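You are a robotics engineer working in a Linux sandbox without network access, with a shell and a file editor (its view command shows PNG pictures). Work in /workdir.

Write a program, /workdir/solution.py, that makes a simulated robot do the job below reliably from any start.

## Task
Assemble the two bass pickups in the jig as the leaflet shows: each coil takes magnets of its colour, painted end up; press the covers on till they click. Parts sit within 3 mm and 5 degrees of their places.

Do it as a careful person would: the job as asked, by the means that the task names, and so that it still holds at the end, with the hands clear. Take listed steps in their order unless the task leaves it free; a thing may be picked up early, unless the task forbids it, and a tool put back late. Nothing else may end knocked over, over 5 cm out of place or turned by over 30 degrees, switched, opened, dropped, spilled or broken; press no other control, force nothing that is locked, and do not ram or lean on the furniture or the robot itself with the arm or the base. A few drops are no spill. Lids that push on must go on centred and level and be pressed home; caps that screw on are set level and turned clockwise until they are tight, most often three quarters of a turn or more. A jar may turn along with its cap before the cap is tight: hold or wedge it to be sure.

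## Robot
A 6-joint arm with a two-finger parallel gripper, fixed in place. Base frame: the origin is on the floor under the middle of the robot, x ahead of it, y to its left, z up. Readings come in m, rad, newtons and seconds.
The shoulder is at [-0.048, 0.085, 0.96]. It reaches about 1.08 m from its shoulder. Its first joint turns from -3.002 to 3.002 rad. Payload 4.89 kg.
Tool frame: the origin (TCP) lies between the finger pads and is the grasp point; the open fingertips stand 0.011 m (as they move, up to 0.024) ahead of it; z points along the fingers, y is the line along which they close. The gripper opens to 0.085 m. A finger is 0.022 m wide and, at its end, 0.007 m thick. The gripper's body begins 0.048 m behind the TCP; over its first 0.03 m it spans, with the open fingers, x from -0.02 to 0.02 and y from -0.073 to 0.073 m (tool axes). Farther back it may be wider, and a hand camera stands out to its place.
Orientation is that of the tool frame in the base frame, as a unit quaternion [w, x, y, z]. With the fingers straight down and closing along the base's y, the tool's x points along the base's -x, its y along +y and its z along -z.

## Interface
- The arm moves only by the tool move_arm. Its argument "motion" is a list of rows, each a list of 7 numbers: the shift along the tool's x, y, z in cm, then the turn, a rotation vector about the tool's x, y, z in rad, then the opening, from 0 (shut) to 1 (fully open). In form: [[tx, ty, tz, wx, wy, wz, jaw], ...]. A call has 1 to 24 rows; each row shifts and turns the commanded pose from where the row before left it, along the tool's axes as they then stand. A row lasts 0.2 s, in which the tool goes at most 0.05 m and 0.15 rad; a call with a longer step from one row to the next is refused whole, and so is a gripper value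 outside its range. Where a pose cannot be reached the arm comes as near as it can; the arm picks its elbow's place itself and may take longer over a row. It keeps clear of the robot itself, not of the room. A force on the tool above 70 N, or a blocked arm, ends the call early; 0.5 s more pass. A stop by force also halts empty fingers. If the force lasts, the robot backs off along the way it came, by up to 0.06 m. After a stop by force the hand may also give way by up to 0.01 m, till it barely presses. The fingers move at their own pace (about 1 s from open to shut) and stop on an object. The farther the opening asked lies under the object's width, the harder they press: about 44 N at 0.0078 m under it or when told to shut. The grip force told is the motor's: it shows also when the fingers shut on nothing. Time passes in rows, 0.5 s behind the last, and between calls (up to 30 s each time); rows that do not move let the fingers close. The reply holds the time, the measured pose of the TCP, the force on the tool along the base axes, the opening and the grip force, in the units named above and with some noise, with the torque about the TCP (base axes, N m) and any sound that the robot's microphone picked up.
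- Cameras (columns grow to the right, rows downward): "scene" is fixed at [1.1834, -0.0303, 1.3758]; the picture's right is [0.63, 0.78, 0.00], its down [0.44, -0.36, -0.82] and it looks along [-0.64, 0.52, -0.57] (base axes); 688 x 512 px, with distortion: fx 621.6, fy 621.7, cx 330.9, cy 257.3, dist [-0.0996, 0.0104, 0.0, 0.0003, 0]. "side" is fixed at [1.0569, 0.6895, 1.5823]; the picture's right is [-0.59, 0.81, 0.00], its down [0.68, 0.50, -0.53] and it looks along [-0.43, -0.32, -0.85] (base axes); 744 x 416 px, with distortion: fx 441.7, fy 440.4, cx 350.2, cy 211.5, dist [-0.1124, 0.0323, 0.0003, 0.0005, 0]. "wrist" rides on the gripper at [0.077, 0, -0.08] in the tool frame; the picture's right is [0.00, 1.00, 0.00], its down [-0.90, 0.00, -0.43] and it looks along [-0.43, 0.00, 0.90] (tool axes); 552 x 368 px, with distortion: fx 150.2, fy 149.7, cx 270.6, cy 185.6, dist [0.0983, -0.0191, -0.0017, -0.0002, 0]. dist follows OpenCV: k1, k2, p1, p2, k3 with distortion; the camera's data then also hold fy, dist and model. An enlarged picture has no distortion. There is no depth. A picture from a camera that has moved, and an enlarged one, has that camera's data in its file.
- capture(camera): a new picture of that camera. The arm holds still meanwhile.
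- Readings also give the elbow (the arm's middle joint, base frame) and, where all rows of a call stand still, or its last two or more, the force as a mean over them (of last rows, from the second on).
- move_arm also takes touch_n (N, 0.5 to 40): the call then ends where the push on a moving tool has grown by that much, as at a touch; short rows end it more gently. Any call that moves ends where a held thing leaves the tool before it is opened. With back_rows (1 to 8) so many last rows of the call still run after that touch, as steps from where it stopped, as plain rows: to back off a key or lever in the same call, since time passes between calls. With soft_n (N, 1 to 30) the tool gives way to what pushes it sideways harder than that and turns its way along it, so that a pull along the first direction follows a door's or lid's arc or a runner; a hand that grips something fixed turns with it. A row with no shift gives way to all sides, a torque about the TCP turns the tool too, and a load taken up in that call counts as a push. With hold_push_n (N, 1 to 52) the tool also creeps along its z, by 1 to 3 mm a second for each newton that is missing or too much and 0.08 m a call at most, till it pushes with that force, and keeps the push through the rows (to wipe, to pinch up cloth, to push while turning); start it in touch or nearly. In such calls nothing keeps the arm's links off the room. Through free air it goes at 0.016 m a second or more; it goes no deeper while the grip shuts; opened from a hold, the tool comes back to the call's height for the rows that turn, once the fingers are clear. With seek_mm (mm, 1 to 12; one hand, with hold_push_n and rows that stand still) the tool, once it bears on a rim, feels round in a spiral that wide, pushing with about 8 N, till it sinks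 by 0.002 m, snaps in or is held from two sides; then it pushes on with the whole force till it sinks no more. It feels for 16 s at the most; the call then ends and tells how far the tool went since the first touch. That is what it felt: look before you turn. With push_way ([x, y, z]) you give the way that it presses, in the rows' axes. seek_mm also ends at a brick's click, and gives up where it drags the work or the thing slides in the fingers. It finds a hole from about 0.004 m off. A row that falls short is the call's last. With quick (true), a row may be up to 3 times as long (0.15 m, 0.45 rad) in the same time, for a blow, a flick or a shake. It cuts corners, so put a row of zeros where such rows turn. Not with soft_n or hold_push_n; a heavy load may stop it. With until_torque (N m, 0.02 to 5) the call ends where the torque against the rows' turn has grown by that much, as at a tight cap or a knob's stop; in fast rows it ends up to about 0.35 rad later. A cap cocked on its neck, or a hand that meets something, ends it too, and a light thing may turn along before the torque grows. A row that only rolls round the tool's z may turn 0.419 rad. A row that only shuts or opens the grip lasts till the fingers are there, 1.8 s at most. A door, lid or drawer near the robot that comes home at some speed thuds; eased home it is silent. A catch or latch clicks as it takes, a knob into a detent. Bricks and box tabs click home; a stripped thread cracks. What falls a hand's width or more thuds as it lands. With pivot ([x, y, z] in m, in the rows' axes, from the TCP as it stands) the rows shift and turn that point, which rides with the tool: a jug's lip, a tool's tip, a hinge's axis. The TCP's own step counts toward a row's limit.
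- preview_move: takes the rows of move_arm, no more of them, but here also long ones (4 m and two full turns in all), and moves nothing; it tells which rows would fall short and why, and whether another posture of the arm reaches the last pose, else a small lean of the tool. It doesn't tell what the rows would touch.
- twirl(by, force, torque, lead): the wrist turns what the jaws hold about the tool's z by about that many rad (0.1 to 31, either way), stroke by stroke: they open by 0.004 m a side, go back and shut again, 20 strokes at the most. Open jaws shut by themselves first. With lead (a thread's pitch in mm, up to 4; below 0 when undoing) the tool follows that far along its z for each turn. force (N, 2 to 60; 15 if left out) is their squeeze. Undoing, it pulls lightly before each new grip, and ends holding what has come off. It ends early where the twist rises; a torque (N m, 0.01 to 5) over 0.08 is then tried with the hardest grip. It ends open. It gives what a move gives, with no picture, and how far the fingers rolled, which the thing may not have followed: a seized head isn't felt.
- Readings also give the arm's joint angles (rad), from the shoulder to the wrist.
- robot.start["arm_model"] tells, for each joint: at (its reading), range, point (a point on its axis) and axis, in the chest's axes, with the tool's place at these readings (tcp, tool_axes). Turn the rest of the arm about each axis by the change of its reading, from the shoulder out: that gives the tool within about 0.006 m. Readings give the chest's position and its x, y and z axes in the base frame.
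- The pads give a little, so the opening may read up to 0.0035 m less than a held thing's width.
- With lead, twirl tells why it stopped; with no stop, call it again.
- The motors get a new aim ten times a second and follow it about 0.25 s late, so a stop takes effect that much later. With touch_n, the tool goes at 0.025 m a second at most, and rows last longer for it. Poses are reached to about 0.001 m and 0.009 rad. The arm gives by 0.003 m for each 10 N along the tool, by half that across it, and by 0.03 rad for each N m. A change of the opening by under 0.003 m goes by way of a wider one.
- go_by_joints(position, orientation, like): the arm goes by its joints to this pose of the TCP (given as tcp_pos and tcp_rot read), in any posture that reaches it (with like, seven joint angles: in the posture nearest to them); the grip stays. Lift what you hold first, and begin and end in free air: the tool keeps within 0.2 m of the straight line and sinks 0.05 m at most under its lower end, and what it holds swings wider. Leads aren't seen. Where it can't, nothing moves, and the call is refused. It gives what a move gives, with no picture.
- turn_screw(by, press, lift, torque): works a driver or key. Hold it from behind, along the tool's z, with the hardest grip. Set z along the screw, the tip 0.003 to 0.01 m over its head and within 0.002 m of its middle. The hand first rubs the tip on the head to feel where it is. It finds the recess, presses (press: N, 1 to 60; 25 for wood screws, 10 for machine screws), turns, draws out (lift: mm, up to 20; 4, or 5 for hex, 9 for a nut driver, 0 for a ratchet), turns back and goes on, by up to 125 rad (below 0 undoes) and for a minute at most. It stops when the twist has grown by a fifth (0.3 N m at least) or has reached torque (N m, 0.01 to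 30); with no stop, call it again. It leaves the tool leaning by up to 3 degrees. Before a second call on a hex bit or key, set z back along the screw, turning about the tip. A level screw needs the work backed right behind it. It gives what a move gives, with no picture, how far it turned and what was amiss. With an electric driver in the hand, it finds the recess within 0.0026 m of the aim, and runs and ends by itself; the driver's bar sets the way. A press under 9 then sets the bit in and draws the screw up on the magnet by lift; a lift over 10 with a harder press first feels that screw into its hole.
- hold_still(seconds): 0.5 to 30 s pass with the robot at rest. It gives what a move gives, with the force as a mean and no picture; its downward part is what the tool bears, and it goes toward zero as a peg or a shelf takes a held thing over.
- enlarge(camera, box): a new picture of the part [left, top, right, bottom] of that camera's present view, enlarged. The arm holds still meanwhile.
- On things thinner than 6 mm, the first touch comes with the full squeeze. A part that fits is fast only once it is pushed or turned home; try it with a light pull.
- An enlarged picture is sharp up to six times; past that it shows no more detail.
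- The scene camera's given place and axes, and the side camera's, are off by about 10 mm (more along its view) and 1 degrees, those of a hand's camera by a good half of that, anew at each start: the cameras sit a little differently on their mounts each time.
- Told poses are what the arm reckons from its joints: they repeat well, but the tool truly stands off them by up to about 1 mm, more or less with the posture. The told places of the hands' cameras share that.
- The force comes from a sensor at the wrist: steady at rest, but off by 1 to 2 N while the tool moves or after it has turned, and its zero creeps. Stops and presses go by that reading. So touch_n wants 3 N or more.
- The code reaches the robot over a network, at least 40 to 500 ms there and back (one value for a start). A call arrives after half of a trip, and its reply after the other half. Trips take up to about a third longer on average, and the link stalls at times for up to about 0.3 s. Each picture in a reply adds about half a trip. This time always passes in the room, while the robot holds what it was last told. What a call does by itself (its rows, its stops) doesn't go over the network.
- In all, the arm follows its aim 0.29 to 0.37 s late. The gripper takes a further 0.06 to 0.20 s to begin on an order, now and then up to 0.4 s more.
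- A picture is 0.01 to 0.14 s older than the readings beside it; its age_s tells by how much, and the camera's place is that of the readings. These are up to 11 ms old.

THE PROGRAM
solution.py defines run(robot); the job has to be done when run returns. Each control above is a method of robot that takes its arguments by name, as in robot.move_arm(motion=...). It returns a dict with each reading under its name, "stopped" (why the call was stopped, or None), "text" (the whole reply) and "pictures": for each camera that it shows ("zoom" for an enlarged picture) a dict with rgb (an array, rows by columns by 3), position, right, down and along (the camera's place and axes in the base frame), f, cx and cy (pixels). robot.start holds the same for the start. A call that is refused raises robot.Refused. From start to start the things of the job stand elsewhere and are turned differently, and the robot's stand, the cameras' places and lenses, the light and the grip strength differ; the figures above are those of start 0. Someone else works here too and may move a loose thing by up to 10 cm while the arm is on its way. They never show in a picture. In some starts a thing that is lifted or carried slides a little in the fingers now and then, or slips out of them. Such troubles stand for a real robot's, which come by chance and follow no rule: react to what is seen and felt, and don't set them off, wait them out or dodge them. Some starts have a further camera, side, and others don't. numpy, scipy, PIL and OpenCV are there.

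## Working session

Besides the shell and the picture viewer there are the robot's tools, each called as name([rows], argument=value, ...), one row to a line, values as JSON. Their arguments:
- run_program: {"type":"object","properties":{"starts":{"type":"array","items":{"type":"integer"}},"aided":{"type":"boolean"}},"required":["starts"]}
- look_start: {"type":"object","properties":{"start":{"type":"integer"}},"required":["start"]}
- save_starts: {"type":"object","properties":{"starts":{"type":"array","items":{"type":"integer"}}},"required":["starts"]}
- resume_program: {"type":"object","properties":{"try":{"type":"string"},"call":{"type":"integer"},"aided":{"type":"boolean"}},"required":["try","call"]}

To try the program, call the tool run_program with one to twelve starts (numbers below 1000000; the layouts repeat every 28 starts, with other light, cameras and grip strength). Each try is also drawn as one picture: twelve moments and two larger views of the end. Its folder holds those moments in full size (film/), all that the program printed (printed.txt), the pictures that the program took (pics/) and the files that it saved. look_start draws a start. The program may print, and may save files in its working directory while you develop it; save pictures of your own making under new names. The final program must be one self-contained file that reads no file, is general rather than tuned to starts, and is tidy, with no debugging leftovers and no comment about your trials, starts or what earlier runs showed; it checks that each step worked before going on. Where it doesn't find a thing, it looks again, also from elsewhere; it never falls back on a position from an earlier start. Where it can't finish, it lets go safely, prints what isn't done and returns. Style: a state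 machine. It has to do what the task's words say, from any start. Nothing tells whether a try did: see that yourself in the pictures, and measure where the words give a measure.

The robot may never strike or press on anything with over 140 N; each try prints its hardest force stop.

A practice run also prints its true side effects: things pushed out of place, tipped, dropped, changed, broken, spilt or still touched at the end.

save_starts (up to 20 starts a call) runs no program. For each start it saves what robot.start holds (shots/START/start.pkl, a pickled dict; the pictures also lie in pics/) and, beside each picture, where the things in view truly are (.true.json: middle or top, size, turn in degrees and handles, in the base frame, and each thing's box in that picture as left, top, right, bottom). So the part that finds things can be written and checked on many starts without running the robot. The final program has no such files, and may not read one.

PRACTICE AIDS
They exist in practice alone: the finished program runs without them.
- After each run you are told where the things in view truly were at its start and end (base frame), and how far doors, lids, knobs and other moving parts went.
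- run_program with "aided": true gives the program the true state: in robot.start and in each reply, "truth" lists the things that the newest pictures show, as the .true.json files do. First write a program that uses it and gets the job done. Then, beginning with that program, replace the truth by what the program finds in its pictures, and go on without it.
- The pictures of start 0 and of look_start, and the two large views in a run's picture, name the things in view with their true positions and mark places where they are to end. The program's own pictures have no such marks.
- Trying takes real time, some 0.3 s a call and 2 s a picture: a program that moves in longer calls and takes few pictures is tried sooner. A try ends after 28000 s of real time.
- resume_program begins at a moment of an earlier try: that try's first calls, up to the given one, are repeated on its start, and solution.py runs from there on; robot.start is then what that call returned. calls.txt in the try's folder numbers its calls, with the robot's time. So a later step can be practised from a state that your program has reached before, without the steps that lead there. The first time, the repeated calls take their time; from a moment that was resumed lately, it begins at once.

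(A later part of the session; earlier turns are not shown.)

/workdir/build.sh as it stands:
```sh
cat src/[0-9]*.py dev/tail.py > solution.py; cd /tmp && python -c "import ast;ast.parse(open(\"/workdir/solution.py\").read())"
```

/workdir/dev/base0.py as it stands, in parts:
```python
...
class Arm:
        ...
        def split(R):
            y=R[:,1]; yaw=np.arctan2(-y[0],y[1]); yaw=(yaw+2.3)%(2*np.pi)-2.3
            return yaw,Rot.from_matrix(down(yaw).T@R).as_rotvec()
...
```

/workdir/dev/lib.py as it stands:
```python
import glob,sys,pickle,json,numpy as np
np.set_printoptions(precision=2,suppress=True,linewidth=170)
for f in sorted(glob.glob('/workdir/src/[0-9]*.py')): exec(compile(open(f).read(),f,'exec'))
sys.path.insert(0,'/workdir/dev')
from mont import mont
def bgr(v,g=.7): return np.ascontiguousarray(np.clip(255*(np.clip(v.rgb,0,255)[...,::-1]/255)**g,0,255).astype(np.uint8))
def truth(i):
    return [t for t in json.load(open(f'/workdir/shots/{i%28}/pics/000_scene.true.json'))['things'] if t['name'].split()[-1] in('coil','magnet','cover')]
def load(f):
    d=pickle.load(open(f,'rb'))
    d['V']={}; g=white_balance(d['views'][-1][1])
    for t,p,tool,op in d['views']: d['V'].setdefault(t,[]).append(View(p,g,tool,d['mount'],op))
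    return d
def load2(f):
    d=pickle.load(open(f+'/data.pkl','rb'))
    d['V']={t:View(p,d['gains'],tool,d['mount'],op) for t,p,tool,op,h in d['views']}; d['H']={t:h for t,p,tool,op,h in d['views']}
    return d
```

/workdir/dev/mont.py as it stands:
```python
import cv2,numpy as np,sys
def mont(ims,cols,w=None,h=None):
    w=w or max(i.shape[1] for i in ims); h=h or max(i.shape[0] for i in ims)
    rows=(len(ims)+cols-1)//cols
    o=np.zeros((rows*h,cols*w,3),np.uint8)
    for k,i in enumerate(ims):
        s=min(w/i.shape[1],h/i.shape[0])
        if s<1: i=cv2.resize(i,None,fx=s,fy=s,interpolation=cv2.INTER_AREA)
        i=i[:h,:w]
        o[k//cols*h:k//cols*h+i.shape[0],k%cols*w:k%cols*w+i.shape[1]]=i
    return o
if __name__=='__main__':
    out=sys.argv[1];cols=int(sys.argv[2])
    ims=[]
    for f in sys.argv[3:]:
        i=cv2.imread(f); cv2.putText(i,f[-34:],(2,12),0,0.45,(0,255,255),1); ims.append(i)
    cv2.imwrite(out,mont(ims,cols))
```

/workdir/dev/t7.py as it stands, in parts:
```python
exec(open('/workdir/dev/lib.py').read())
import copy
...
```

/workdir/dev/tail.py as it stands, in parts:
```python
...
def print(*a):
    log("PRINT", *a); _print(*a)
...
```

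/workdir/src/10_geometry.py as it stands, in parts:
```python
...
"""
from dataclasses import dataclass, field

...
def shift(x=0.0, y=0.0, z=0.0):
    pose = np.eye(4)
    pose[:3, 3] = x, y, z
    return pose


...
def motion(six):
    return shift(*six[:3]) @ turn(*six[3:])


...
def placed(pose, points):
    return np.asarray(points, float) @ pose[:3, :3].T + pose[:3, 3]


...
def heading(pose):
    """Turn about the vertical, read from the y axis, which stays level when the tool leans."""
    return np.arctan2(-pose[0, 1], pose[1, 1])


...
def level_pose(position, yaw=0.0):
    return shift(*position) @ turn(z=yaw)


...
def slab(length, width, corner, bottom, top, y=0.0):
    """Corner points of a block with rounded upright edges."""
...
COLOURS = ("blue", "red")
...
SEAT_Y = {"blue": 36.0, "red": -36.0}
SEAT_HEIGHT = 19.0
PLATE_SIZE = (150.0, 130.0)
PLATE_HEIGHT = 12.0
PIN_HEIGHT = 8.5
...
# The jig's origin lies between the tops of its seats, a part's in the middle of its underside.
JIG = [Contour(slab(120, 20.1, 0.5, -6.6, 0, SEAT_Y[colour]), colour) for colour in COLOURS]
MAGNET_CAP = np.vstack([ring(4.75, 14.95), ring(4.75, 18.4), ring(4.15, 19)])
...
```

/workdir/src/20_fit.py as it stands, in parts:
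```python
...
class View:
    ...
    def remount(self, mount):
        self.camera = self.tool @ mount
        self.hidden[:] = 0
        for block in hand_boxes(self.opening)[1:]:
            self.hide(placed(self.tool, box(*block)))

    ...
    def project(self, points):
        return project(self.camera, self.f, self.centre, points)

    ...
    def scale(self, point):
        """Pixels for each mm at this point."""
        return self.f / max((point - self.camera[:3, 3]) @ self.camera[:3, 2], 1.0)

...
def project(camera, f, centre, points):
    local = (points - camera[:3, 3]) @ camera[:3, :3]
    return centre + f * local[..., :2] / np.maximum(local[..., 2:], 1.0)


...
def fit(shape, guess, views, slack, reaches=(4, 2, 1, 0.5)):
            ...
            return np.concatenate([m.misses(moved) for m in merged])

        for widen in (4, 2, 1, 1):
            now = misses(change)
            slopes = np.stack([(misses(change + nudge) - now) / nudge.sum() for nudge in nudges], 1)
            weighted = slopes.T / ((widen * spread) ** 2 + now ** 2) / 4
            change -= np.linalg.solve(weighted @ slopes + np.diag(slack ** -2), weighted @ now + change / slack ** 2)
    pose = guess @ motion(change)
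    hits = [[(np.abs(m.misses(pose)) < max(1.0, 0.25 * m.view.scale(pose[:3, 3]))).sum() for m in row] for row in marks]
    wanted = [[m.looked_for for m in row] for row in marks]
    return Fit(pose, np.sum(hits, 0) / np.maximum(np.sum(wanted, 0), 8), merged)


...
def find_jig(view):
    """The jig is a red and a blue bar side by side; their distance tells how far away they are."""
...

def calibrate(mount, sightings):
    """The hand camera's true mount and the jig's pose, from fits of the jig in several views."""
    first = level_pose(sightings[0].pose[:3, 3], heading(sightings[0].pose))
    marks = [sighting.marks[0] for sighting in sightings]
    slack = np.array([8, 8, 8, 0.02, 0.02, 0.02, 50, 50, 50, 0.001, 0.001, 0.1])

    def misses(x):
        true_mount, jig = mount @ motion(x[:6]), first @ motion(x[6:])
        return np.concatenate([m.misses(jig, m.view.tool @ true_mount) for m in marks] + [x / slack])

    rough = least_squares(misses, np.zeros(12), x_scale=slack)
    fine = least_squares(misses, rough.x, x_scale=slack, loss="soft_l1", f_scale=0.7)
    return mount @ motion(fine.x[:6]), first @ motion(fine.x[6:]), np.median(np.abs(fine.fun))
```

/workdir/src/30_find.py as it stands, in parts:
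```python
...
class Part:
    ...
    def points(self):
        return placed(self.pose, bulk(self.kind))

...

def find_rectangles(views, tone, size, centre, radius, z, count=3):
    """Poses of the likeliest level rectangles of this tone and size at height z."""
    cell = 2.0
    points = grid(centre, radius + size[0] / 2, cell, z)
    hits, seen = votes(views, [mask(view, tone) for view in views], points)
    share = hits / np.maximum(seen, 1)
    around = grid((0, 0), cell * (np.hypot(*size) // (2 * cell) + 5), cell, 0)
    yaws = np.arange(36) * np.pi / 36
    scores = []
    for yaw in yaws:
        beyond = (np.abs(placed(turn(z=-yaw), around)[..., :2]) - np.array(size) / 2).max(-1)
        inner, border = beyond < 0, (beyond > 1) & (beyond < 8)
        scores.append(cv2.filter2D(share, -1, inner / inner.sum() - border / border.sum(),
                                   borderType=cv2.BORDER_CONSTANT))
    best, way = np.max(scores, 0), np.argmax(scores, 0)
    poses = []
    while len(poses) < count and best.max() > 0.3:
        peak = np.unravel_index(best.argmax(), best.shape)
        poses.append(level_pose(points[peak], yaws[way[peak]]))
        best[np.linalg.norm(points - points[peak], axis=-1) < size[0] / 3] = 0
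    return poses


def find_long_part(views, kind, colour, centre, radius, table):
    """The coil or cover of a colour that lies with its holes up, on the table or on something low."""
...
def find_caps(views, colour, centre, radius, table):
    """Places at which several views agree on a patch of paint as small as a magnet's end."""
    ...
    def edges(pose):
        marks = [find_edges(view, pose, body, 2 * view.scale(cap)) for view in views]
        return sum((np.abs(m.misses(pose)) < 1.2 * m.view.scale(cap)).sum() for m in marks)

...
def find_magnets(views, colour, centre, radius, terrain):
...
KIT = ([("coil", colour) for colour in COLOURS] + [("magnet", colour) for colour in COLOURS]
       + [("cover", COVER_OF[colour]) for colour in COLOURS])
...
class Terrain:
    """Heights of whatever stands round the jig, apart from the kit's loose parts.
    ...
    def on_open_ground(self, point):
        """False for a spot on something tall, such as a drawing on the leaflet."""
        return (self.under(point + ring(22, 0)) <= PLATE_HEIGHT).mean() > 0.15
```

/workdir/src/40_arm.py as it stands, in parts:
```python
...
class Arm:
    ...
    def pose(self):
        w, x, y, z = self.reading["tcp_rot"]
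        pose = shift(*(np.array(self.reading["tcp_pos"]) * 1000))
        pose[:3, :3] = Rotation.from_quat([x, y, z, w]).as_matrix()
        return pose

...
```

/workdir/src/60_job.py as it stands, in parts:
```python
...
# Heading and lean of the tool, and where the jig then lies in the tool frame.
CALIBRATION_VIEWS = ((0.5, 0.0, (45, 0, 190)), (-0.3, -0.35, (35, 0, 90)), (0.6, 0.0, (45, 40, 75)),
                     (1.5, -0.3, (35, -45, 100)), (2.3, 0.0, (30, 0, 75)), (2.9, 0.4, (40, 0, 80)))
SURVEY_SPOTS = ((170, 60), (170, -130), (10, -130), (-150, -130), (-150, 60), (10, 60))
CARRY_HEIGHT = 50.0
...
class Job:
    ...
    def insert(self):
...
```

```bash
cd /workdir && cat > dev/t8.py <<'E'
exec(open('/workdir/dev/lib.py').read())
import os
TR={0:(665,505),4:(665,405),49:(515,505),55:(565,505)}
def getS(n):
    d=load2(f'runs/010_start{n}'); ks=sorted(d['V'])
    S=[find_jig(d['V'][k]) for k in ks[1:]]
    return d['mount'],[s for s in S if s is not None]
def solve(mount,S,free):
    first=level_pose(S[0].pose[:3,3],heading(S[0].pose)); M=[s.marks[0] for s in S]
    names=['mx','my','mz','mrx','mry','mrz','x','y','z','tx','ty','yaw','f','asp','cx','cy','len','wid','gap','h','scale']
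    slack=np.array([8,8,8,.02,.02,.02,50,50,50,.05,.05,.1,.05,.05,5,5,2,2,2,2,.05])
    for i,n in enumerate(names):
        if i in(9,10) or i>11:
            if n not in free: slack[i]*=1e-4
    def misses(x):
        mt=mount@motion(x[:6]); jig=first@motion(x[6:12]); r=[]
        for m in M:
            P=m.points.copy(); side=np.sign(P[:,1]); 
            P[:,0]*=1+x[16]/120; P[:,1]=(P[:,1]-36*side)*(1+x[17]/20)+side*(36+x[18]/2); P[:,2]*=1+x[19]/6.6
            P*=1+x[20]
            v=m.view; px=project(v.tool@mt,v.f*(1+x[12])*np.array([1,1+x[13]]),v.centre+x[14:16],placed(jig,P))
            r.append(((px-m.pixels)*m.normals).sum(1))
        return np.concatenate(r+[x/slack])
    o=least_squares(misses,np.zeros(21),x_scale=slack)
    o=least_squares(misses,o.x,x_scale=slack,loss='soft_l1',f_scale=.7)
    x=o.x; jig=first@motion(x[6:12])
    return np.median(np.abs(o.fun)),(mount@motion(x[:6]))[:3,3],x[3:6]*1000,jig[:3,3],Rotation.from_matrix(jig[:3,:3]).as_rotvec()*1000,{n:round(float(x[names.index(n)]),4) for n in free if n not in('tx','ty')}
if __name__=='__main__':
  for n in TR:
    mount,S=getS(n); print('start',n,len(S))
    print(' six ',*solve(mount,S[:6],()))
    for free in [(),('tx','ty'),('tx','ty','f','asp'),('tx','ty','len','wid','gap','h'),('tx','ty','f','asp','cx','cy','len','wid','gap','h')]:
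        r=solve(mount,S,free); print('  %.3f'%r[0],*r[1:])
E
python dev/t8.py
```

```text
start 0 16
 six  0.1614741913459321 [ 73.02   7.55 -81.17] [ 3.46 -3.78 12.66] [665.5  504.62 759.17] [ 0.   -0.   -2.51] {}
  0.212 [ 72.76   7.69 -81.97] [ 5.11 -3.26 10.12] [665.36 504.58 759.82] [ 0.   -0.   -0.06] {}
  0.214 [ 72.77   7.66 -81.96] [ 5.05 -3.14 10.22] [665.35 504.57 759.81] [ 1.33 -0.38 -0.1 ] {}
  0.207 [ 72.68   7.68 -82.05] [ 5.24 -3.2  10.22] [665.34 504.57 759.83] [ 1.44 -0.9  -0.22] {'f': 0.0007, 'asp': -0.0016}
  0.216 [ 72.77   7.65 -81.86] [ 5.01 -3.09 10.23] [665.38 504.57 759.72] [ 1.55 -0.14 -0.1 ] {'len': 0.0947, 'wid': -0.043, 'gap': -0.0377, 'h': -0.1433}
  0.203 [ 72.61   7.64 -82.29] [ 4.7  -3.13 10.26] [665.36 504.57 759.75] [ 1.69 -0.54 -0.22] {'f': 0.0017, 'asp': -0.0023, 'cx': -0.0299, 'cy': 0.4805, 'len': 0.1895, 'wid': -0.0331, 'gap': -0.0057, 'h': -0.1219}
start 4 16
 six  0.21595182014379583 [ 76.27  -3.84 -82.05] [  1.01   9.66 -12.17] [665.03 404.54 759.48] [0.   0.   7.41] {}
  0.278 [ 77.26  -3.35 -81.28] [-4.34  5.07 -6.94] [665.19 404.39 758.99] [ 0.   -0.   -0.06] {}
  0.275 [ 77.29  -3.34 -81.27] [-4.5   5.02 -6.95] [665.17 404.39 758.98] [ 0.18 -1.43 -0.09] {}
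  0.273 [ 77.4   -3.36 -81.72] [-3.83  5.11 -6.93] [665.17 404.4  758.97] [-0.09 -0.92 -0.09] {'f': 0.0028, 'asp': 0.0005}
  0.237 [ 77.19  -3.31 -80.99] [-4.24  4.88 -6.87] [665.17 404.39 758.91] [ 0.27 -1.62 -0.22] {'len': -0.1995, 'wid': -0.2141, 'gap': -0.0581, 'h': -0.0966}
  0.201 [ 77.18  -2.82 -81.15] [-4.88  6.41 -6.86] [665.17 404.4  758.95] [-0.08 -1.1  -0.64] {'f': -0.0, 'asp': 0.001, 'cx': 1.5329, 'cy': 0.4213, 'len': -0.2468, 'wid': -0.2075, 'gap': -0.0483, 'h': -0.1065}
start 49 14
 six  0.4720617045954838 [ 79.79   1.11 -81.46] [ 3.79 -0.61 10.08] [514.68 505.29 759.39] [ 0.   -0.   -1.16] {}
  0.471 [ 80.07   1.24 -80.72] [ 1.84 -0.51  7.65] [514.76 505.28 758.86] [ 0.   -0.    0.81] {}
  0.470 [ 80.09   1.24 -80.71] [ 1.74 -0.51  7.66] [514.74 505.28 758.85] [ 0.42 -1.16  0.77] {}
  0.468 [ 80.1    1.25 -80.99] [ 2.06 -0.54  7.7 ] [514.73 505.28 758.86] [ 0.48 -1.25  0.67] {'f': 0.002, 'asp': -0.0011}
  0.236 [ 80.07   1.39 -80.44] [ 1.5  -1.23  7.29] [514.74 505.28 758.84] [-2.07 -1.69  1.02] {'len': -0.2962, 'wid': -0.5387, 'gap': 0.0923, 'h': -0.2593}
  0.237 [ 80.15   1.56 -79.68] [ 1.35 -1.02  7.39] [514.74 505.27 758.82] [-1.96 -2.12  0.74] {'f': -0.0036, 'asp': 0.0006, 'cx': 0.402, 'cy': -0.631, 'len': -0.3526, 'wid': -0.5489, 'gap': 0.0923, 'h': -0.2527}
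start 55 16
 six  0.3701466738329773 [ 74.39   4.24 -70.3 ] [ 0.49 -2.49  1.22] [564.2  504.83 759.09] [ 0.   -0.   -0.59] {}
  0.394 [ 74.41   4.32 -70.66] [-0.94 -2.11  0.04] [564.29 504.96 759.72] [-0.   -0.    0.17] {}
  0.393 [ 74.42   4.34 -70.66] [-1.  -2.2 -0. ] [564.28 504.96 759.73] [-0.71 -0.71  0.16] {}
  0.377 [ 74.51   4.35 -71.57] [ 0.38 -2.23  0.02] [564.26 504.97 759.69] [-0.96 -0.28  0.02] {'f': 0.0064, 'asp': -0.0017}
  0.220 [ 74.18   4.43 -70.21] [-0.36 -2.75 -0.22] [564.28 504.94 759.63] [-1.23 -1.3   0.18] {'len': -0.4027, 'wid': -0.3274, 'gap': -0.1331, 'h': -0.5178}
  0.217 [ 74.44   4.73 -69.9 ] [ 0.34 -1.69 -0.17] [564.28 504.95 759.58] [-1.2  -1.49 -0.14] {'f': -0.0006, 'asp': 0.0007, 'cx': 0.9949, 'cy': -0.8804, 'len': -0.4001, 'wid': -0.3134, 'gap': -0.1119, 'h': -0.5699}
```

```bash
cd /workdir && python - <<'E'
import cv2,sys
sys.path.insert(0,'dev')
from mont import mont
ims=[cv2.resize(cv2.imread(f'runs/009_start0/dbg_{k}.jpg'),None,fx=1.6,fy=1.6) for k in('034_1','041_2','048_3')]
print([i.shape for i in ims])
cv2.imwrite('/tmp/m.png',mont(ims,3))
E
```

```text
[(595, 883, 3), (595, 883, 3), (595, 883, 3)]
```

View /tmp/m.png

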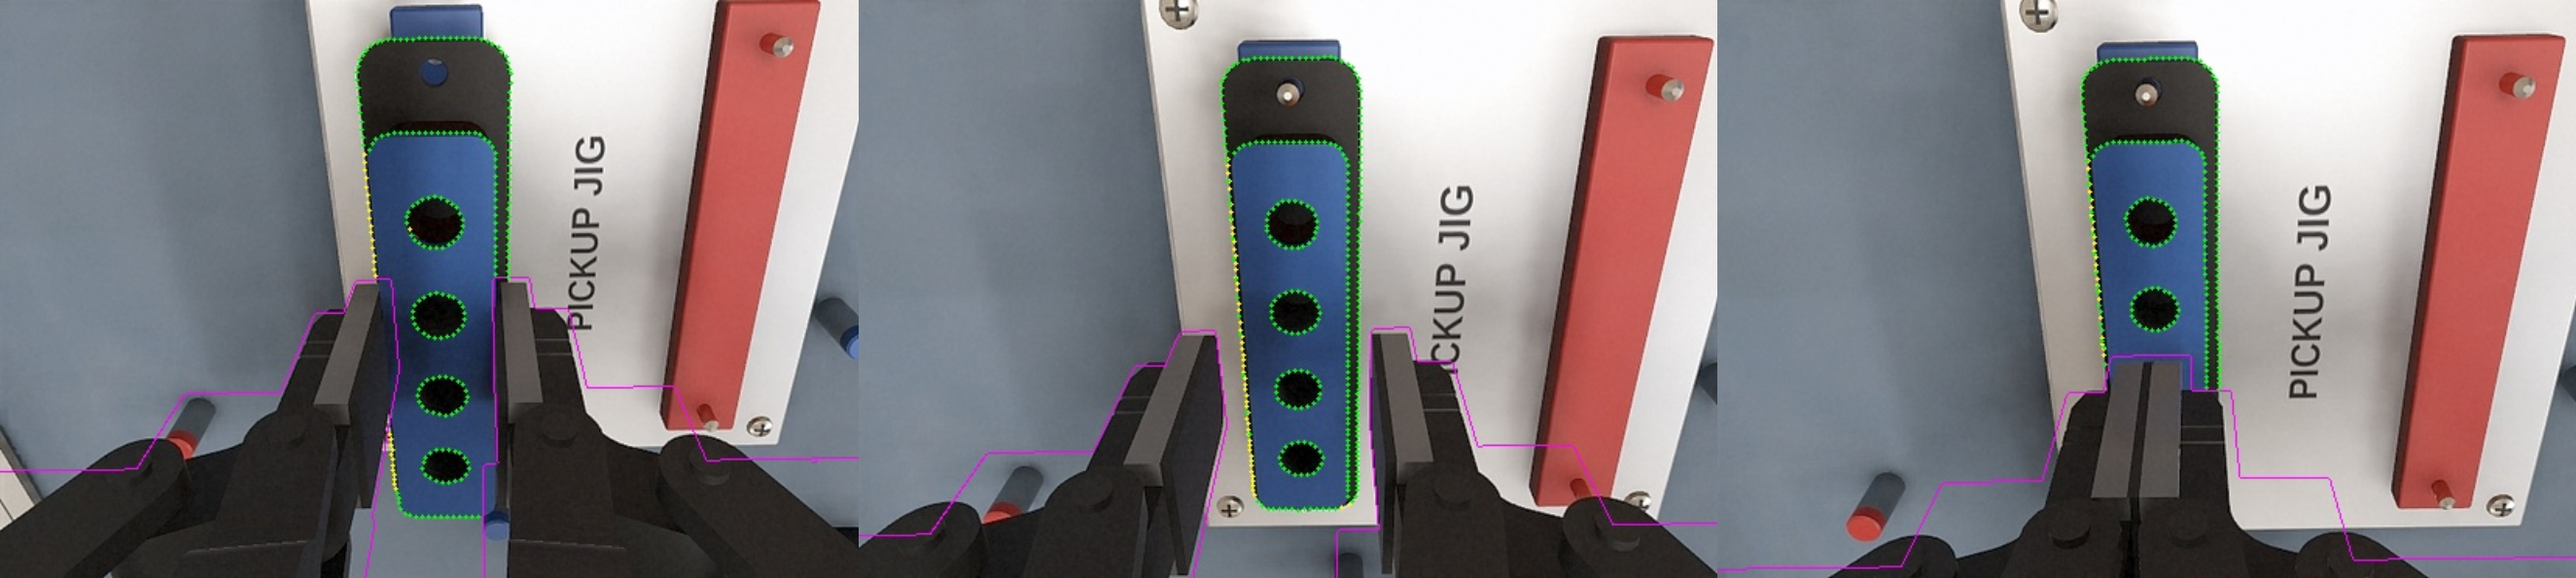

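```bash
cd /workdir && python - <<'E'
import re
p='src/10_geometry.py'; s=open(p).read()
s=s.replace("SEAT_HEIGHT = 19.0","SEAT_HEIGHT = 20.0").replace("PLATE_HEIGHT = 12.0","PLATE_HEIGHT = 13.0").replace("slab(120, 20.1, 0.5, -6.6, 0, SEAT_Y","slab(120, 20.1, 0.5, -7.0, -0.4, SEAT_Y").replace("import dataclass, field","import dataclass")
open(p,'w').write(s)
p='src/20_fit.py'; s=open(p).read()
i=s.index('def calibrate')
s=s[:i]+'''def calibrate(mount, sightings):
    """The hand camera's true mount and the jig's pose, from fits of the jig in several views.

    The last unknown is how far, in pixels, the bright plate eats into the edges.
    """
    first = level_pose(sightings[0].pose[:3, 3], heading(sightings[0].pose))
    marks = [sighting.marks[0] for sighting in sightings]
    slack = np.array([8, 8, 8, 0.02, 0.02, 0.02, 50, 50, 50, 0.0001, 0.0001, 0.1, 1])

    def misses(x):
        true_mount, jig = mount @ motion(x[:6]), first @ motion(x[6:12])
        return np.concatenate([m.misses(jig, m.view.tool @ true_mount) - x[12] for m in marks] + [x / slack])

    rough = least_squares(misses, np.zeros(len(slack)), x_scale=slack)
    fine = least_squares(misses, rough.x, x_scale=slack, loss="soft_l1", f_scale=0.7)
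    return mount @ motion(fine.x[:6]), first @ motion(fine.x[6:12]), np.median(np.abs(fine.fun))


'''
open(p,'w').write(s)
E
cat > dev/t9.py <<'E'
exec(open('/workdir/dev/t8.py').read().split("if __name__")[0])
import itertools
D={n:getS(n) for n in (0,4,55)}
for sub in [range(6),range(16),(0,1,3,4,5,6,7,8,9,10),(0,1,3,5,6,7,8,9,10,12,14),(0,1,3,5,6,7,8,9,10,11,14,15),(0,1,5,6,7,8,9,10,11,15),(0,1,4,6,7,8,9,10)]:
    print(sub)
    for n,(m,S) in D.items():
        a,j,s=calibrate(m,[S[i] for i in sub]); print('   ',n,a[:3,3],j[:3,3],round(heading(j)*1000,1),round(s,2))
E
python dev/t9.py
cat > dev/t10.py <<'E'
exec(open('/workdir/dev/t8.py').read().split("if __name__")[0])
m,S=getS(0); mount,jig,_=calibrate(m,S)
d=load2('runs/009_start0'); ks=sorted(d['V']); views=[d['V'][k] for k in ks[7:13]]
for name,mt,jg in(('old',d['mount'],d['jig']@shift(z=1)),('new',mount,jig)):
    for v in views: v.remount(mt)
    table=jg[2,3]-20; c=jg[:3,3]
    found = [find_long_part(views, kind, colour, c, 380, table) for kind, colour in KIT if kind != "magnet"]
    found=[p for p in found if p]
    terrain = Terrain(views, jg, found)
    found += [m for colour in COLOURS for m in find_magnets(views, colour, c, 400, terrain)]
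    print(name); [print('  ',p.name,p.middle,round(p.support,2)) for p in found]
    print([ (c_,terrain.on_open_ground(c_)) for c_ in find_caps(views,'blue',c,400,table)])
    print([p[:3,3] for p in find_rectangles(views,'red',(88,21),c,380,table+15.5)])
cv2.imwrite('/tmp/m.png',mont([bgr(v) for v in views]+[cv2.resize(cv2.cvtColor((terrain.height*3).clip(0,255).astype(np.uint8),8)[::-1],(372,372),interpolation=0)],3))
E
python dev/t10.py
```

```text
range(0, 6)
    0 [ 73.04   7.57 -81.08] [665.51 504.61 759.56] -2.7 0.16
    4 [ 76.3   -3.77 -81.81] [665.04 404.53 759.86] 6.9 0.15
    55 [ 74.52   4.33 -69.86] [564.22 504.78 759.51] -1.1 0.17
range(0, 16)
    0 [ 72.74   7.7  -81.97] [665.36 504.58 760.25] 0.1 0.22
    4 [ 77.2   -3.33 -81.12] [665.19 404.39 759.38] -0.1 0.25
    55 [ 74.27   4.41 -70.47] [564.29 504.94 760.26] 0.3 0.23
(0, 1, 3, 4, 5, 6, 7, 8, 9, 10)
    0 [ 72.5    7.44 -81.95] [665.35 504.63 760.12] -0.6 0.18
    4 [ 77.39  -3.24 -81.03] [665.23 404.45 759.27] 1.7 0.2
    55 [ 74.9    4.   -69.67] [564.32 504.86 759.65] 0.3 0.22
(0, 1, 3, 5, 6, 7, 8, 9, 10, 12, 14)
    0 [ 72.83   7.49 -81.95] [665.28 504.58 760.2 ] -0.3 0.19
    4 [ 77.06  -2.95 -81.26] [665.26 404.39 759.44] -0.1 0.24
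    55 [ 74.63   4.05 -69.88] [564.19 504.8  759.72] -0.6 0.23
(0, 1, 3, 5, 6, 7, 8, 9, 10, 11, 14, 15)
    0 [ 72.67   7.75 -82.08] [665.32 504.59 760.32] -0.1 0.2
    4 [ 77.21  -3.38 -81.19] [665.22 404.38 759.43] 1.2 0.21
    55 [ 74.53   4.38 -70.16] [564.25 504.92 760.06] 0.7 0.27
(0, 1, 5, 6, 7, 8, 9, 10, 11, 15)
    0 [ 72.49   7.71 -81.71] [665.35 504.6  759.9 ] -0.4 0.22
    4 [ 77.21  -3.35 -80.97] [665.24 404.39 759.18] 1.2 0.22
    55 [ 74.3    4.44 -69.49] [564.32 504.92 759.39] 0.9 0.3
(0, 1, 4, 6, 7, 8, 9, 10)
    0 [ 72.25   7.52 -82.13] [665.39 504.65 760.23] -0.5 0.2
    4 [ 77.63  -3.42 -80.95] [665.17 404.35 759.19] 1.4 0.18
    55 [ 74.38   4.39 -69.33] [564.41 505.01 759.29] 0.4 0.23
old
   blue coil [519.34 614.86 746.7 ] 0.85
   cream cover [522.57 299.87 746.67] 0.72
   black cover [490.89 405.58 747.11] 1.0
   blue magnet [738.58 657.83 748.43] 0.78
   blue magnet [561.95 529.32 748.29] 0.74
   blue magnet [756.4  332.2  748.47] 0.72
   red magnet [747.99 616.73 748.9 ] 0.73
   red magnet [879.56 449.02 748.05] 0.85
   red magnet [579.79 339.56 748.84] 0.91
   red magnet [600.53 625.22 749.22] 0.91
[(array([633.95, 427.31, 754.07]), np.True_), (array([738.26, 657.62, 756.07]), np.True_), (array([561.82, 529.58, 755.07]), np.True_), (array([756.44, 331.39, 755.07]), np.True_)]
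[array([647.73, 468.42, 754.57]), array([681.73, 468.42, 754.57]), array([671.73, 324.42, 754.57])]
new
   blue coil [518.64 613.89 748.66] 0.99
   red coil [671.23 324.89 748.62] 0.98
   cream cover [523.1  298.25 748.69] 0.93
   black cover [490.36 404.24 749.3 ] 1.0
   blue magnet [633.58 426.28 749.93] 0.85
   blue magnet [737.12 658.21 749.67] 0.91
   blue magnet [561.88 528.49 749.66] 0.72
   blue magnet [756.52 332.26 749.96] 0.84
   red magnet [879.03 450.06 749.41] 0.98
   red magnet [746.99 617.3  749.74] 1.0
   red magnet [599.65 625.02 750.46] 1.0
   red magnet [579.88 339.05 750.74] 1.0
[(array([633.97, 426.79, 756.25]), np.True_), (array([737.5 , 658.4 , 756.25]), np.True_), (array([561.87, 528.44, 757.25]), np.True_), (array([756.51, 332.07, 757.25]), np.True_)]
[array([647.36, 468.58, 755.75]), array([681.36, 468.58, 755.75]), array([671.36, 324.58, 755.75])]
```

View /tmp/m.png

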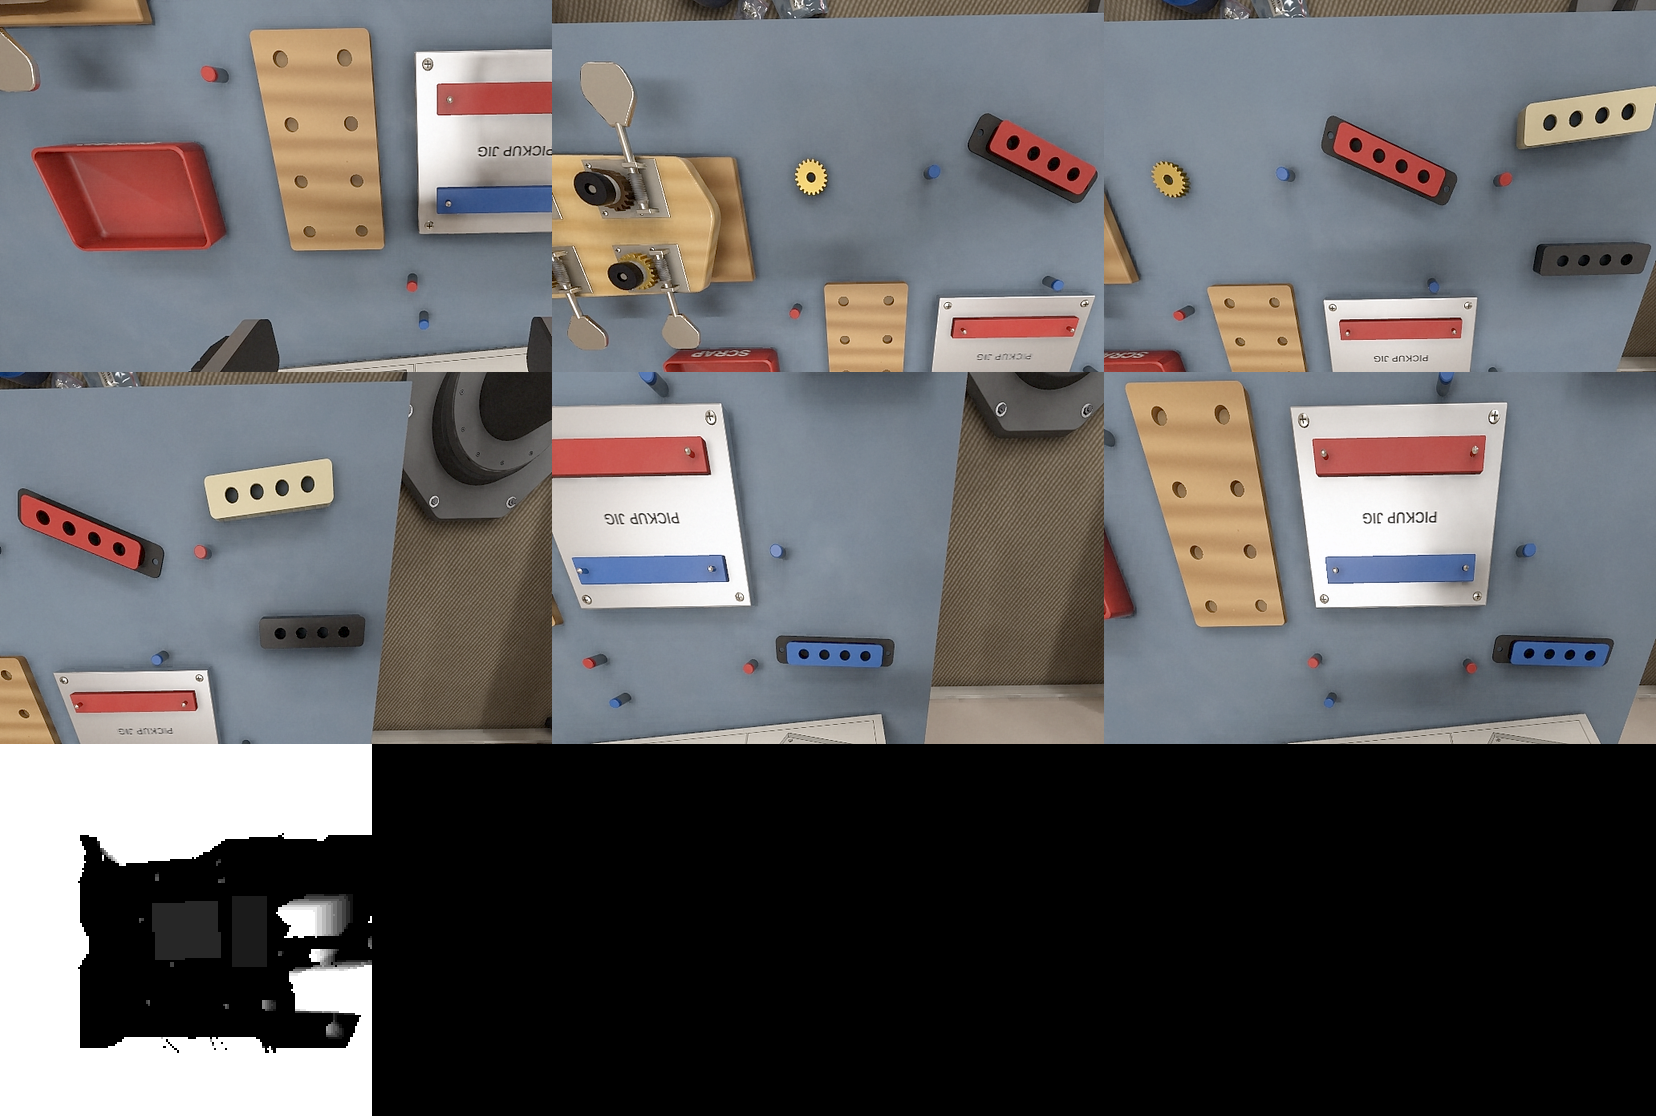

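```bash
cd /workdir && python - <<'E'
p='src/60_job.py'; s=open(p).read()
i=s.index('CALIBRATION_VIEWS = '); j=s.index('SURVEY_SPOTS =')
s=s[:i]+'''CALIBRATION_VIEWS = ((0.5, 0.0, (45, 0, 190)), (-1.2, -0.4, (40, 0, 90)), (-0.3, -0.35, (35, 0, 90)),
                     (0.0, 0.0, (50, 70, 110)), (0.0, 0.0, (20, 0, 75)), (0.0, 0.0, (50, -70, 110)),
                     (0.0, 0.4, (50, 0, 110)), (1.5, -0.3, (35, -45, 100)), (3.1, 0.0, (20, 0, 75)),
                     (2.9, 0.4, (40, 0, 80)), (1.6, 0.0, (50, 80, 150)), (1.6, 0.0, (50, -80, 150)))
'''+s[j:]
open(p,'w').write(s)
p='src/20_fit.py'; s=open(p).read()
s=s.replace('''    hits = [[(np.abs(m.misses(pose)) < max(1.0, 0.25 * m.view.scale(pose[:3, 3]))).sum() for m in row] for row in marks]
''','''    hits = [[(np.abs(m.misses(pose)) < max(1.4, 0.3 * m.view.scale(pose[:3, 3]))).sum() for m in row] for row in marks]
''')
open(p,'w').write(s)
p='src/30_find.py'; s=open(p).read()
s=s.replace("z, count=3)","z, count=5)")
open(p,'w').write(s)
E
sh build.sh
```

```text
(no output)
```

run_program(starts=[0])

```text
start 0: the program ran to its end; ended at 547 s after 335 calls; force stops 0; side effects: none; picture: runs/011_start0/film.png
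truly, at the start (base frame, m): red pickup coil middle [0.671, 0.325, 0.748], turned 157.0 degrees; red pole magnet middle [0.747, 0.618, 0.75], turned 152.0 degrees; red pole magnet middle [0.879, 0.451, 0.75], turned -27.0 degrees; red pole magnet middle [0.58, 0.339, 0.75], turned 134.0 degrees; red pole magnet middle [0.6, 0.625, 0.75], turned 160.0 degrees; blue pickup coil middle [0.519, 0.614, 0.748], turned 177.0 degrees; blue pole magnet middle [0.634, 0.427, 0.75], turned -19.0 degrees; blue pole magnet middle [0.562, 0.529, 0.75], turned 76.0 degrees; blue pole magnet middle [0.737, 0.659, 0.75], turned -38.0 degrees; blue pole magnet middle [0.757, 0.333, 0.75], turned 64.0 degrees; black pickup cover middle [0.49, 0.405, 0.748], turned -180.0 degrees; cream pickup cover middle [0.523, 0.3, 0.748], turned 6.0 degrees
truly, at the end (base frame, m): red pickup coil middle [0.665, 0.469, 0.768], turned 180.0 degrees; red pole magnet middle [0.675, 0.469, 0.772], turned 126.0 degrees; red pole magnet middle [0.694, 0.469, 0.772], turned -56.0 degrees; red pole magnet middle [0.637, 0.469, 0.772], turned 101.0 degrees; red pole magnet middle [0.656, 0.469, 0.772], turned 77.0 degrees; blue pickup coil middle [0.665, 0.541, 0.768], turned 180.0 degrees; blue pole magnet middle [0.675, 0.541, 0.772], turned -102.0 degrees; blue pole magnet middle [0.637, 0.541, 0.772], turned 33.0 degrees; blue pole magnet middle [0.694, 0.541, 0.772], turned -101.0 degrees; blue pole magnet middle [0.656, 0.541, 0.772], turned 40.0 degrees; black pickup cover middle [0.665, 0.469, 0.771], turned 180.0 degrees; cream pickup cover middle [0.665, 0.541, 0.771], turned 0.0 degrees; magnet rack middle [0.81, 0.505, 0.744], turned 0.0 degrees; spare gear wheel middle [0.855, 0.335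, 0.744], turned 180.0 degrees; leaflet middle [0.672, 0.797, 0.873], turned 6.0 degrees; thumb nut middle [0.979, 0.397, 0.818], turned 180.0 degrees
```

```bash
cd /workdir && cat runs/011_start0/log.txt | cut -c1-200
```

```text
[25] cal 12 [665.52 504.52 759.99] -0.66 0.23 [ 72.38   8.42 -81.65]
[37] survey [('blue coil', array([519.34, 613.8 , 748.21]), 0.99, True), ('red coil', array([672.2 , 325.16, 748.42]), 1.0, True), ('cream cover', array([523.77, 298.51, 747.66]), 0.98, True), ('black
[37] choose blue coil [519.34 613.8  748.21] cost 8.29 yaw 3.09 lean 0.38
[41] examine [499.85 557.82 747.91] [-19.5  -55.98  -0.3 ] foot 0.17 tilt 0.00 0.59
[44] grasp 20.70 33.90 [-0.1  0.5 -0.4]
[44]  held [ 0.27  0.26 29.63]
[46]  inhand [ 0.11  0.22 -0.21] [0.17 0.14 0.03] [0.73 1.   1.   1.   1.   0.93] 20.70
[47]  settled [-0.12 -0.22 10.37 -0.12  0.07 10.21] [ 0.4 -0.5 -0.3]
[48]  down True [ 0.3  -0.13  5.9   0.3  -0.02  6.09] [-0.2  0.8 -2.1] None
[49]  push 10 [ 0.06 -0.23 -0.09  0.06 -0.12  0.28] [-5.4 -3.1 15. ] None
[50]  push 20 [ 0.06 -0.23 -0.09  0.06 -0.12  0.28] [-6.8 -3.5 19.9] None
[53]  inspect [ 0.21 -0.18  0.39  0.21 -0.2   0.07] [0.61 1.   1.   1.   1.   1.  ]
[55]  free [-0.2  0.7 -1.3]
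[56]  touch -0.39 [0.3 0.1 1.2]
[57]  press 8 -0.39 [-1.5 -1.2  8.2] None
[58]  press 20 -0.39 [-4.2 -3.2 19.5] None
[60]  inspect [ 0.18 -0.07 -0.04  0.19 -0.44  0.02] [0.68 1.   0.   0.   1.   1.  ]
[60] choose red coil [672.2  325.16 748.42] cost 2.19 yaw -0.40 lean 0.61
[65] examine [671.65 325.1  748.16] [-0.55 -0.06 -0.26] foot 0.42 tilt 0.01 0.95
[68] grasp 21.10 34.20 [-0.4  0.2  0. ]
[68]  held [-0.07  0.38 28.56]
[70]  inhand [-0.05  0.15  0.01] [0.27 0.11 0.08] [0.98 1.   1.   1.   1.   1.  ] 21.10
[76]  settled [-0.03  0.4  10.38 -0.03 -0.01 10.1 ] [-0.8 -0.7 -0.7]
[77]  down False [ 0.25 -0.32  0.1   0.26  0.16  0.18] [ 1.1 -0.2  2.9] None
[78]  push 10 [ 0.35 -0.23  0.1   0.35  0.07  0.18] [0.6 2.2 7.3] None
[79]  push 20 [ 0.41 -0.17  0.19  0.41  0.13  0.09] [-2.5 -0.9 19.5] None
[82]  inspect [ 0.14 -0.23  0.39 -0.26  0.15 -0.17] [0.63 1.   1.   1.   1.   1.  ]
[84]  free [ 0.4  0.3 -0.4]
[85]  touch -0.49 [0.6 0.1 0.6]
[86]  press 8 -0.49 [-2.  -1.   7.9] None
[87]  press 20 -0.49 [-5.1 -3.2 20.2] None
[89]  inspect [ 0.12 -0.3   0.2  -0.31 -0.14 -0.08] [0.8 1.  1.  1.  0.  0. ]
[89] choose blue magnet [562.54 528.35 749.68] cost 0.07 yaw 0.70 lean 0.00
[93] examine [562.69 528.77 749.77] [0.15 0.42 0.09] foot 0.28 tilt 0.00 0.98
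[96] grasp 9.40 32.30 [0.  0.3 0.9]
[96]  held [ 0.42 -0.07 35.28]
[98]  inhand [-0.27  0.24 -0.13] [-0.31 -0.1   0.  ] [0.56 0.93] 9.40
[104]  settled [-1.    0.21 17.53] [0.2 0.6 0.1]
[105]  down False [-0.06  0.2   6.83] [0.3 0.4 0.7] None
[108]  inspect [ 0.    0.22  2.69 -0.    0.    0.  ] [0.46]
[110]  free [ 0.5 -0.3 -0.1]
[111]  touch 2.01 [ 0.1 -0.4  0.4]
[112]  press 8 2.01 [-1.8 -1.4  7.7] None
[113]  press 20 1.91 [-5.1 -3.8 19.4] None
[115]  inspect [ 0.    0.33  2.2  -0.    0.   -0.  ] [0.67]
[115] choose blue magnet [757.43 332.51 750.07] cost 0.08 yaw 0.35 lean 0.00
[119] examine [757.24 332.52 749.68] [-0.18  0.01 -0.39] foot 0.19 tilt 0.00 0.97
[122] grasp 9.70 32.00 [0.5 0.  0.4]
[122]  held [-0.47  0.21 34.34]
[124]  inhand [-0.02  0.16 -0.01] [ 0.36 -0.21  0.  ] [0.53 0.93] 9.70
[125]  settled [ 0.16  0.14 17.27] [0.3 1.1 0.5]
[126]  down False [0.06 0.04 7.27] [-0.2 -0.7 -0.6] None
[129]  inspect [ 0.    0.16  2.74 -0.    0.   -0.  ] [0.44]
[131]  free [-0.5 -0.8  0. ]
[132]  touch 2.11 [-0.1  0.5  0.8]
[133]  press 8 2.11 [-1.5 -0.4  7.6] None
[134]  press 20 2.01 [-3.6 -2.2 19.1] None
[136]  inspect [ 0.    0.26  2.73 -0.    0.   -0.  ] [0.8]
[136] choose blue magnet [634.4  426.28 749.94] cost 0.95 yaw 1.40 lean 0.00
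[140] examine [633.97 426.66 749.37] [-0.43  0.39 -0.57] foot -0.12 tilt 0.00 0.94
[143] grasp 9.40 31.80 [-2.5  0.4  3.8]
[143]  held [ 0.64 -0.34 36.43]
[145]  inhand [-0.25  0.02  0.  ] [ 0.54 -0.21 -0.  ] [0.69 0.96] 9.40
[147]  settled [ 0.25 -0.16 17.78] [-0.2  0.8  0.3]
[148]  down False [-0.65  0.24  6.88] [ 0.1 -0.3 -0.8] None
[151]  inspect [ 0.    0.2   2.05 -0.    0.    0.  ] [0.45]
[153]  free [ 0.2  0.2 -0.1]
[154]  touch 2.11 [-0.8  0.5  0.2]
[155]  press 8 2.11 [-2.3 -0.9  7.4] None
[156]  press 20 2.01 [-5.5 -3.3 20.1] None
[158]  inspect [ 0.    0.2   2.63 -0.    0.   -0.  ] [0.7]
[158] choose blue magnet [737.78 658.06 750.08] cost 24.77 yaw 1.22 lean 12.00
[162] examine [737.56 658.74 749.42] [-0.23  0.68 -0.66] foot -0.07 tilt 0.00 0.97
[165] grasp 9.70 32.50 [ 0.1  0.8 -0.3]
[165]  held [ 4.83 -0.05 34.22]
[167]  inhand [0.15 0.17 0.02] [ 0.27 -0.17 -0.06] [0.97 0.73] 9.70
[173]  settled [-0.4  -0.47 17.13] [-0.4  1.5 -0.7]
[174]  down False [ 0.51 -0.01  9.35] [-0.1 -0.5  0.7] None
[177]  inspect [ 0.    0.21  2.8  -0.    0.    0.  ] [0.44]
[179]  free [ 0.2 -0.2  0.2]
[180]  touch 2.01 [-0.2 -0.3  0.4]
[181]  press 8 2.01 [-1.7 -0.9  7.7] None
[182]  press 20 2.01 [-4.9 -2.5 19.9] None
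[184]  inspect [ 0.    0.21  2.28 -0.    0.    0.  ] [0.7]
[184] choose red magnet [580.61 339.32 749.91] cost 0.16 yaw 0.52 lean 0.00
[188] examine [579.94 339.45 749.92] [-0.67  0.12  0.02] foot 0.43 tilt 0.00 0.92
[191] grasp 9.40 31.40 [ 0.8  0.  -0.3]
[191]  held [-0.04  0.08 34.88]
[193]  inhand [-0.23  0.28 -0.18] [-0.46 -0.11 -0.  ] [0.59 0.96] 9.40
[195]  settled [-0.16  0.14 18.23] [ 0.7  1.2 -0.3]
[196]  down False [0.04 0.44 7.13] [ 0.6 -0.1  0.4] None
[199]  inspect [ 0.    0.16  2.36 -0.    0.   -0.  ] [0.45]
[201]  free [ 0.7 -0.8  0.5]
[202]  touch 2.11 [-0.8  0.2  0.3]
[203]  press 8 2.11 [-2.5 -0.9  8.5] None
[204]  press 20 2.01 [-5.1 -2.9 18.9] None
[206]  inspect [ 0.    0.22  2.49 -0.    0.   -0.  ] [0.8]
[206] choose red magnet [600.18 624.9  750.28] cost 2.20 yaw 1.40 lean 0.00
[210] examine [600.   625.48 749.32] [-0.18  0.58 -0.95] foot -0.17 tilt 0.00 0.86
[213] grasp 9.40 32.70 [ 0.  -0.4  2.6]
[213]  held [ 0.03 -0.23 35.06]
[215]  inhand [-0.    0.31 -0.03] [-0.26 -0.03  0.  ] [0.59 0.96] 9.40
[216]  settled [-0.12 -0.18 17.45] [-0.7  0.9  0.9]
[217]  down False [0.38 0.22 7.25] [-0.1  0.1  0. ] None
[220]  inspect [ 0.   -0.13  3.27  0.    0.   -0.  ] [0.46]
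[222]  free [ 0.5  0.3 -0.1]
[223]  touch 2.21 [-0.3 -0.1  0.2]
[224]  press 8 2.21 [-2.  -1.3  7.6] None
[225]  press 20 2.11 [-5.  -3.4 19.4] None
[227]  inspect [ 0.    0.07  3.14 -0.    0.    0.  ] [0.71]
[227] choose red magnet [747.5  617.11 750.47] cost 14.03 yaw 0.52 lean 8.00
[231] examine [747.29 617.34 749.89] [-0.21  0.23 -0.58] foot 0.40 tilt 0.00 0.96
[234] grasp 9.40 32.70 [-0.1 -0.4  0.6]
[234]  held [ 3.22  0.14 34.98]
[236]  inhand [-0.29  0.02 -0.35] [ 0.78 -0.03 -0.11] [0.97 0.9 ] 9.40
[238]  settled [ 0.17 -0.21 17.13] [-0.4  0.6  0.8]
[239]  down False [-0.03  0.09  8.83] [ 0.1 -0.4  0. ] None
[242]  inspect [ 0.   -0.03  3.09  0.    0.    0.  ] [0.34]
[244]  free [-0.1 -0.5 -0.6]
[245]  touch 2.31 [ 0.7 -0.1  1. ]
[246]  press 8 2.21 [-1.5 -1.1  8.3] None
[247]  press 20 2.21 [-4.8 -2.6 20. ] None
[249]  inspect [ 0.    0.11  3.37 -0.    0.    0.  ] [0.68]
[249] choose red magnet [879.62 450.14 750.08] cost 21.72 yaw 0.70 lean 12.00
[253] examine [878.7  449.72 751.17] [-0.92 -0.41  1.09] foot 1.68 tilt 0.00 0.97
[256] grasp 9.40 32.30 [ 0.  -0.2  0.8]
[256]  held [ 2.99  0.04 35.51]
[258]  inhand [-0.23  0.15  0.3 ] [ 0.38 -0.37 -0.05] [1.   0.87] 9.40
[260]  settled [-0.05  0.07 17.22] [-0.1  1.2  0.2]
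[261]  down True [-0.32  0.17 15.12] [-0.4  0.   0. ] None
[264]  inspect [ 0.    0.17  0.72 -0.    0.   -0.  ] [0.32]
[266]  free [-0.4 -0.3 -0.8]
[267]  touch 2.11 [ 0.7 -0.5  0.9]
[268]  press 8 2.11 [-1.7 -1.5  7.8] None
[269]  press 20 2.01 [-3.4 -1.7 20.9] None
[271]  inspect [ 0.    0.05  1.04 -0.    0.    0.  ] [0.52]
[271] choose cream cover [523.77 298.51 747.66] cost 6.69 yaw -3.04 lean 8.96
[276] examine [522.99 298.99 748.12] [-0.77  0.48  0.47] foot 0.23 tilt 0.00 0.99
[280] grasp 26.50 34.20 [-0.2  1.1  0.6]
[280]  held [-0.16  0.26 28.22]
[282]  inhand [-0.46  0.16 -0.19] [0.03 0.14 0.05] [0.81 0.91 0.77 0.96 1.  ] 26.50
[288]  settled [-0.11  0.26 15.14 -0.12 -0.06 15.62] [-0.4  0.6 -0.8]
[289]    >> {'heard': 'snap'}
[289]  down True [-0.08  0.61  1.11 -0.08  0.29  1.05] [0.3 0.1 0.1] None
[290]  push 10 [-0.08  0.61  1.11 -0.08  0.29  1.05] [-2.1 -1.7  9.6] None
[291]  push 20 [-0.08  0.71  1.11 -0.08  0.39  1.05] [-4.8 -3.6 20.8] None
[294]  inspect [-0.07  0.37  1.01 -0.23  0.06 -0.16] [1.]
[296]  free [0.1 0.7 0. ]
[297]  touch 0.99 [ 1.  -0.5  1.6]
[298]  press 10 0.79 [-1.4 -2.2 10.2] None
[299]  press 20 0.69 [-3.6 -3.4 19.7] None
[300]  press 30 0.59 [-5.5 -4.7 29.1] None
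[301]  press 45 0.39 [-9.5 -7.  42.1] None
[303]  inspect [ 0.2   0.64  1.   -0.28 -0.06 -0.06] [1.]
[303] choose black cover [490.96 404.76 747.5 ] cost 2.62 yaw -3.14 lean 0.27
[308] examine [490.56 404.49 748.62] [-0.41 -0.27  1.12] foot 0.73 tilt 0.02 0.92
[311] grasp 26.50 34.10 [ 0.5 -0.3  0.9]
[311]  held [ 0.19 -0.1  28.9 ]
[313]  inhand [ 0.24  0.38 -0.21] [-0.16  0.14  0.15] [0.94 0.92 0.93 0.93 0.88] 26.50
[319]  settled [-0.54 -0.05 15.89 -0.54 -0.28 15.74] [ 0.4 -0.5 -0.4]
[320]    >> {'heard': 'snap'}
[320]  down True [ 0.18 -0.11  0.91  0.18 -0.34  1.13] [0.3 0.7 0.3] None
[321]  push 10 [ 0.18 -0.01  0.91  0.18 -0.24  1.13] [-2.4 -1.3  9.8] None
[322]  push 20 [ 0.18 -0.01  0.91  0.18 -0.24  1.13] [-5.5 -3.2 21.3] None
[325]  inspect [ 0.17 -0.26  1.21 -0.25 -0.16 -0.18] [0.88]
[327]  free [ 0.4  0.2 -1.1]
[328]  touch 1.09 [-0.2 -0.5  1.3]
[329]  press 10 0.89 [-2.  -1.4 10.3] None
[330]  press 20 0.79 [-5.4 -3.2 20.3] None
[331]  press 30 0.69 [-7.6 -4.4 30. ] None
[332]  press 45 0.49 [-13.4  -4.8  45.8] None
[334]  inspect [ 0.03 -0.39  0.99 -0.46 -0.05 -0.08] [0.78]
```

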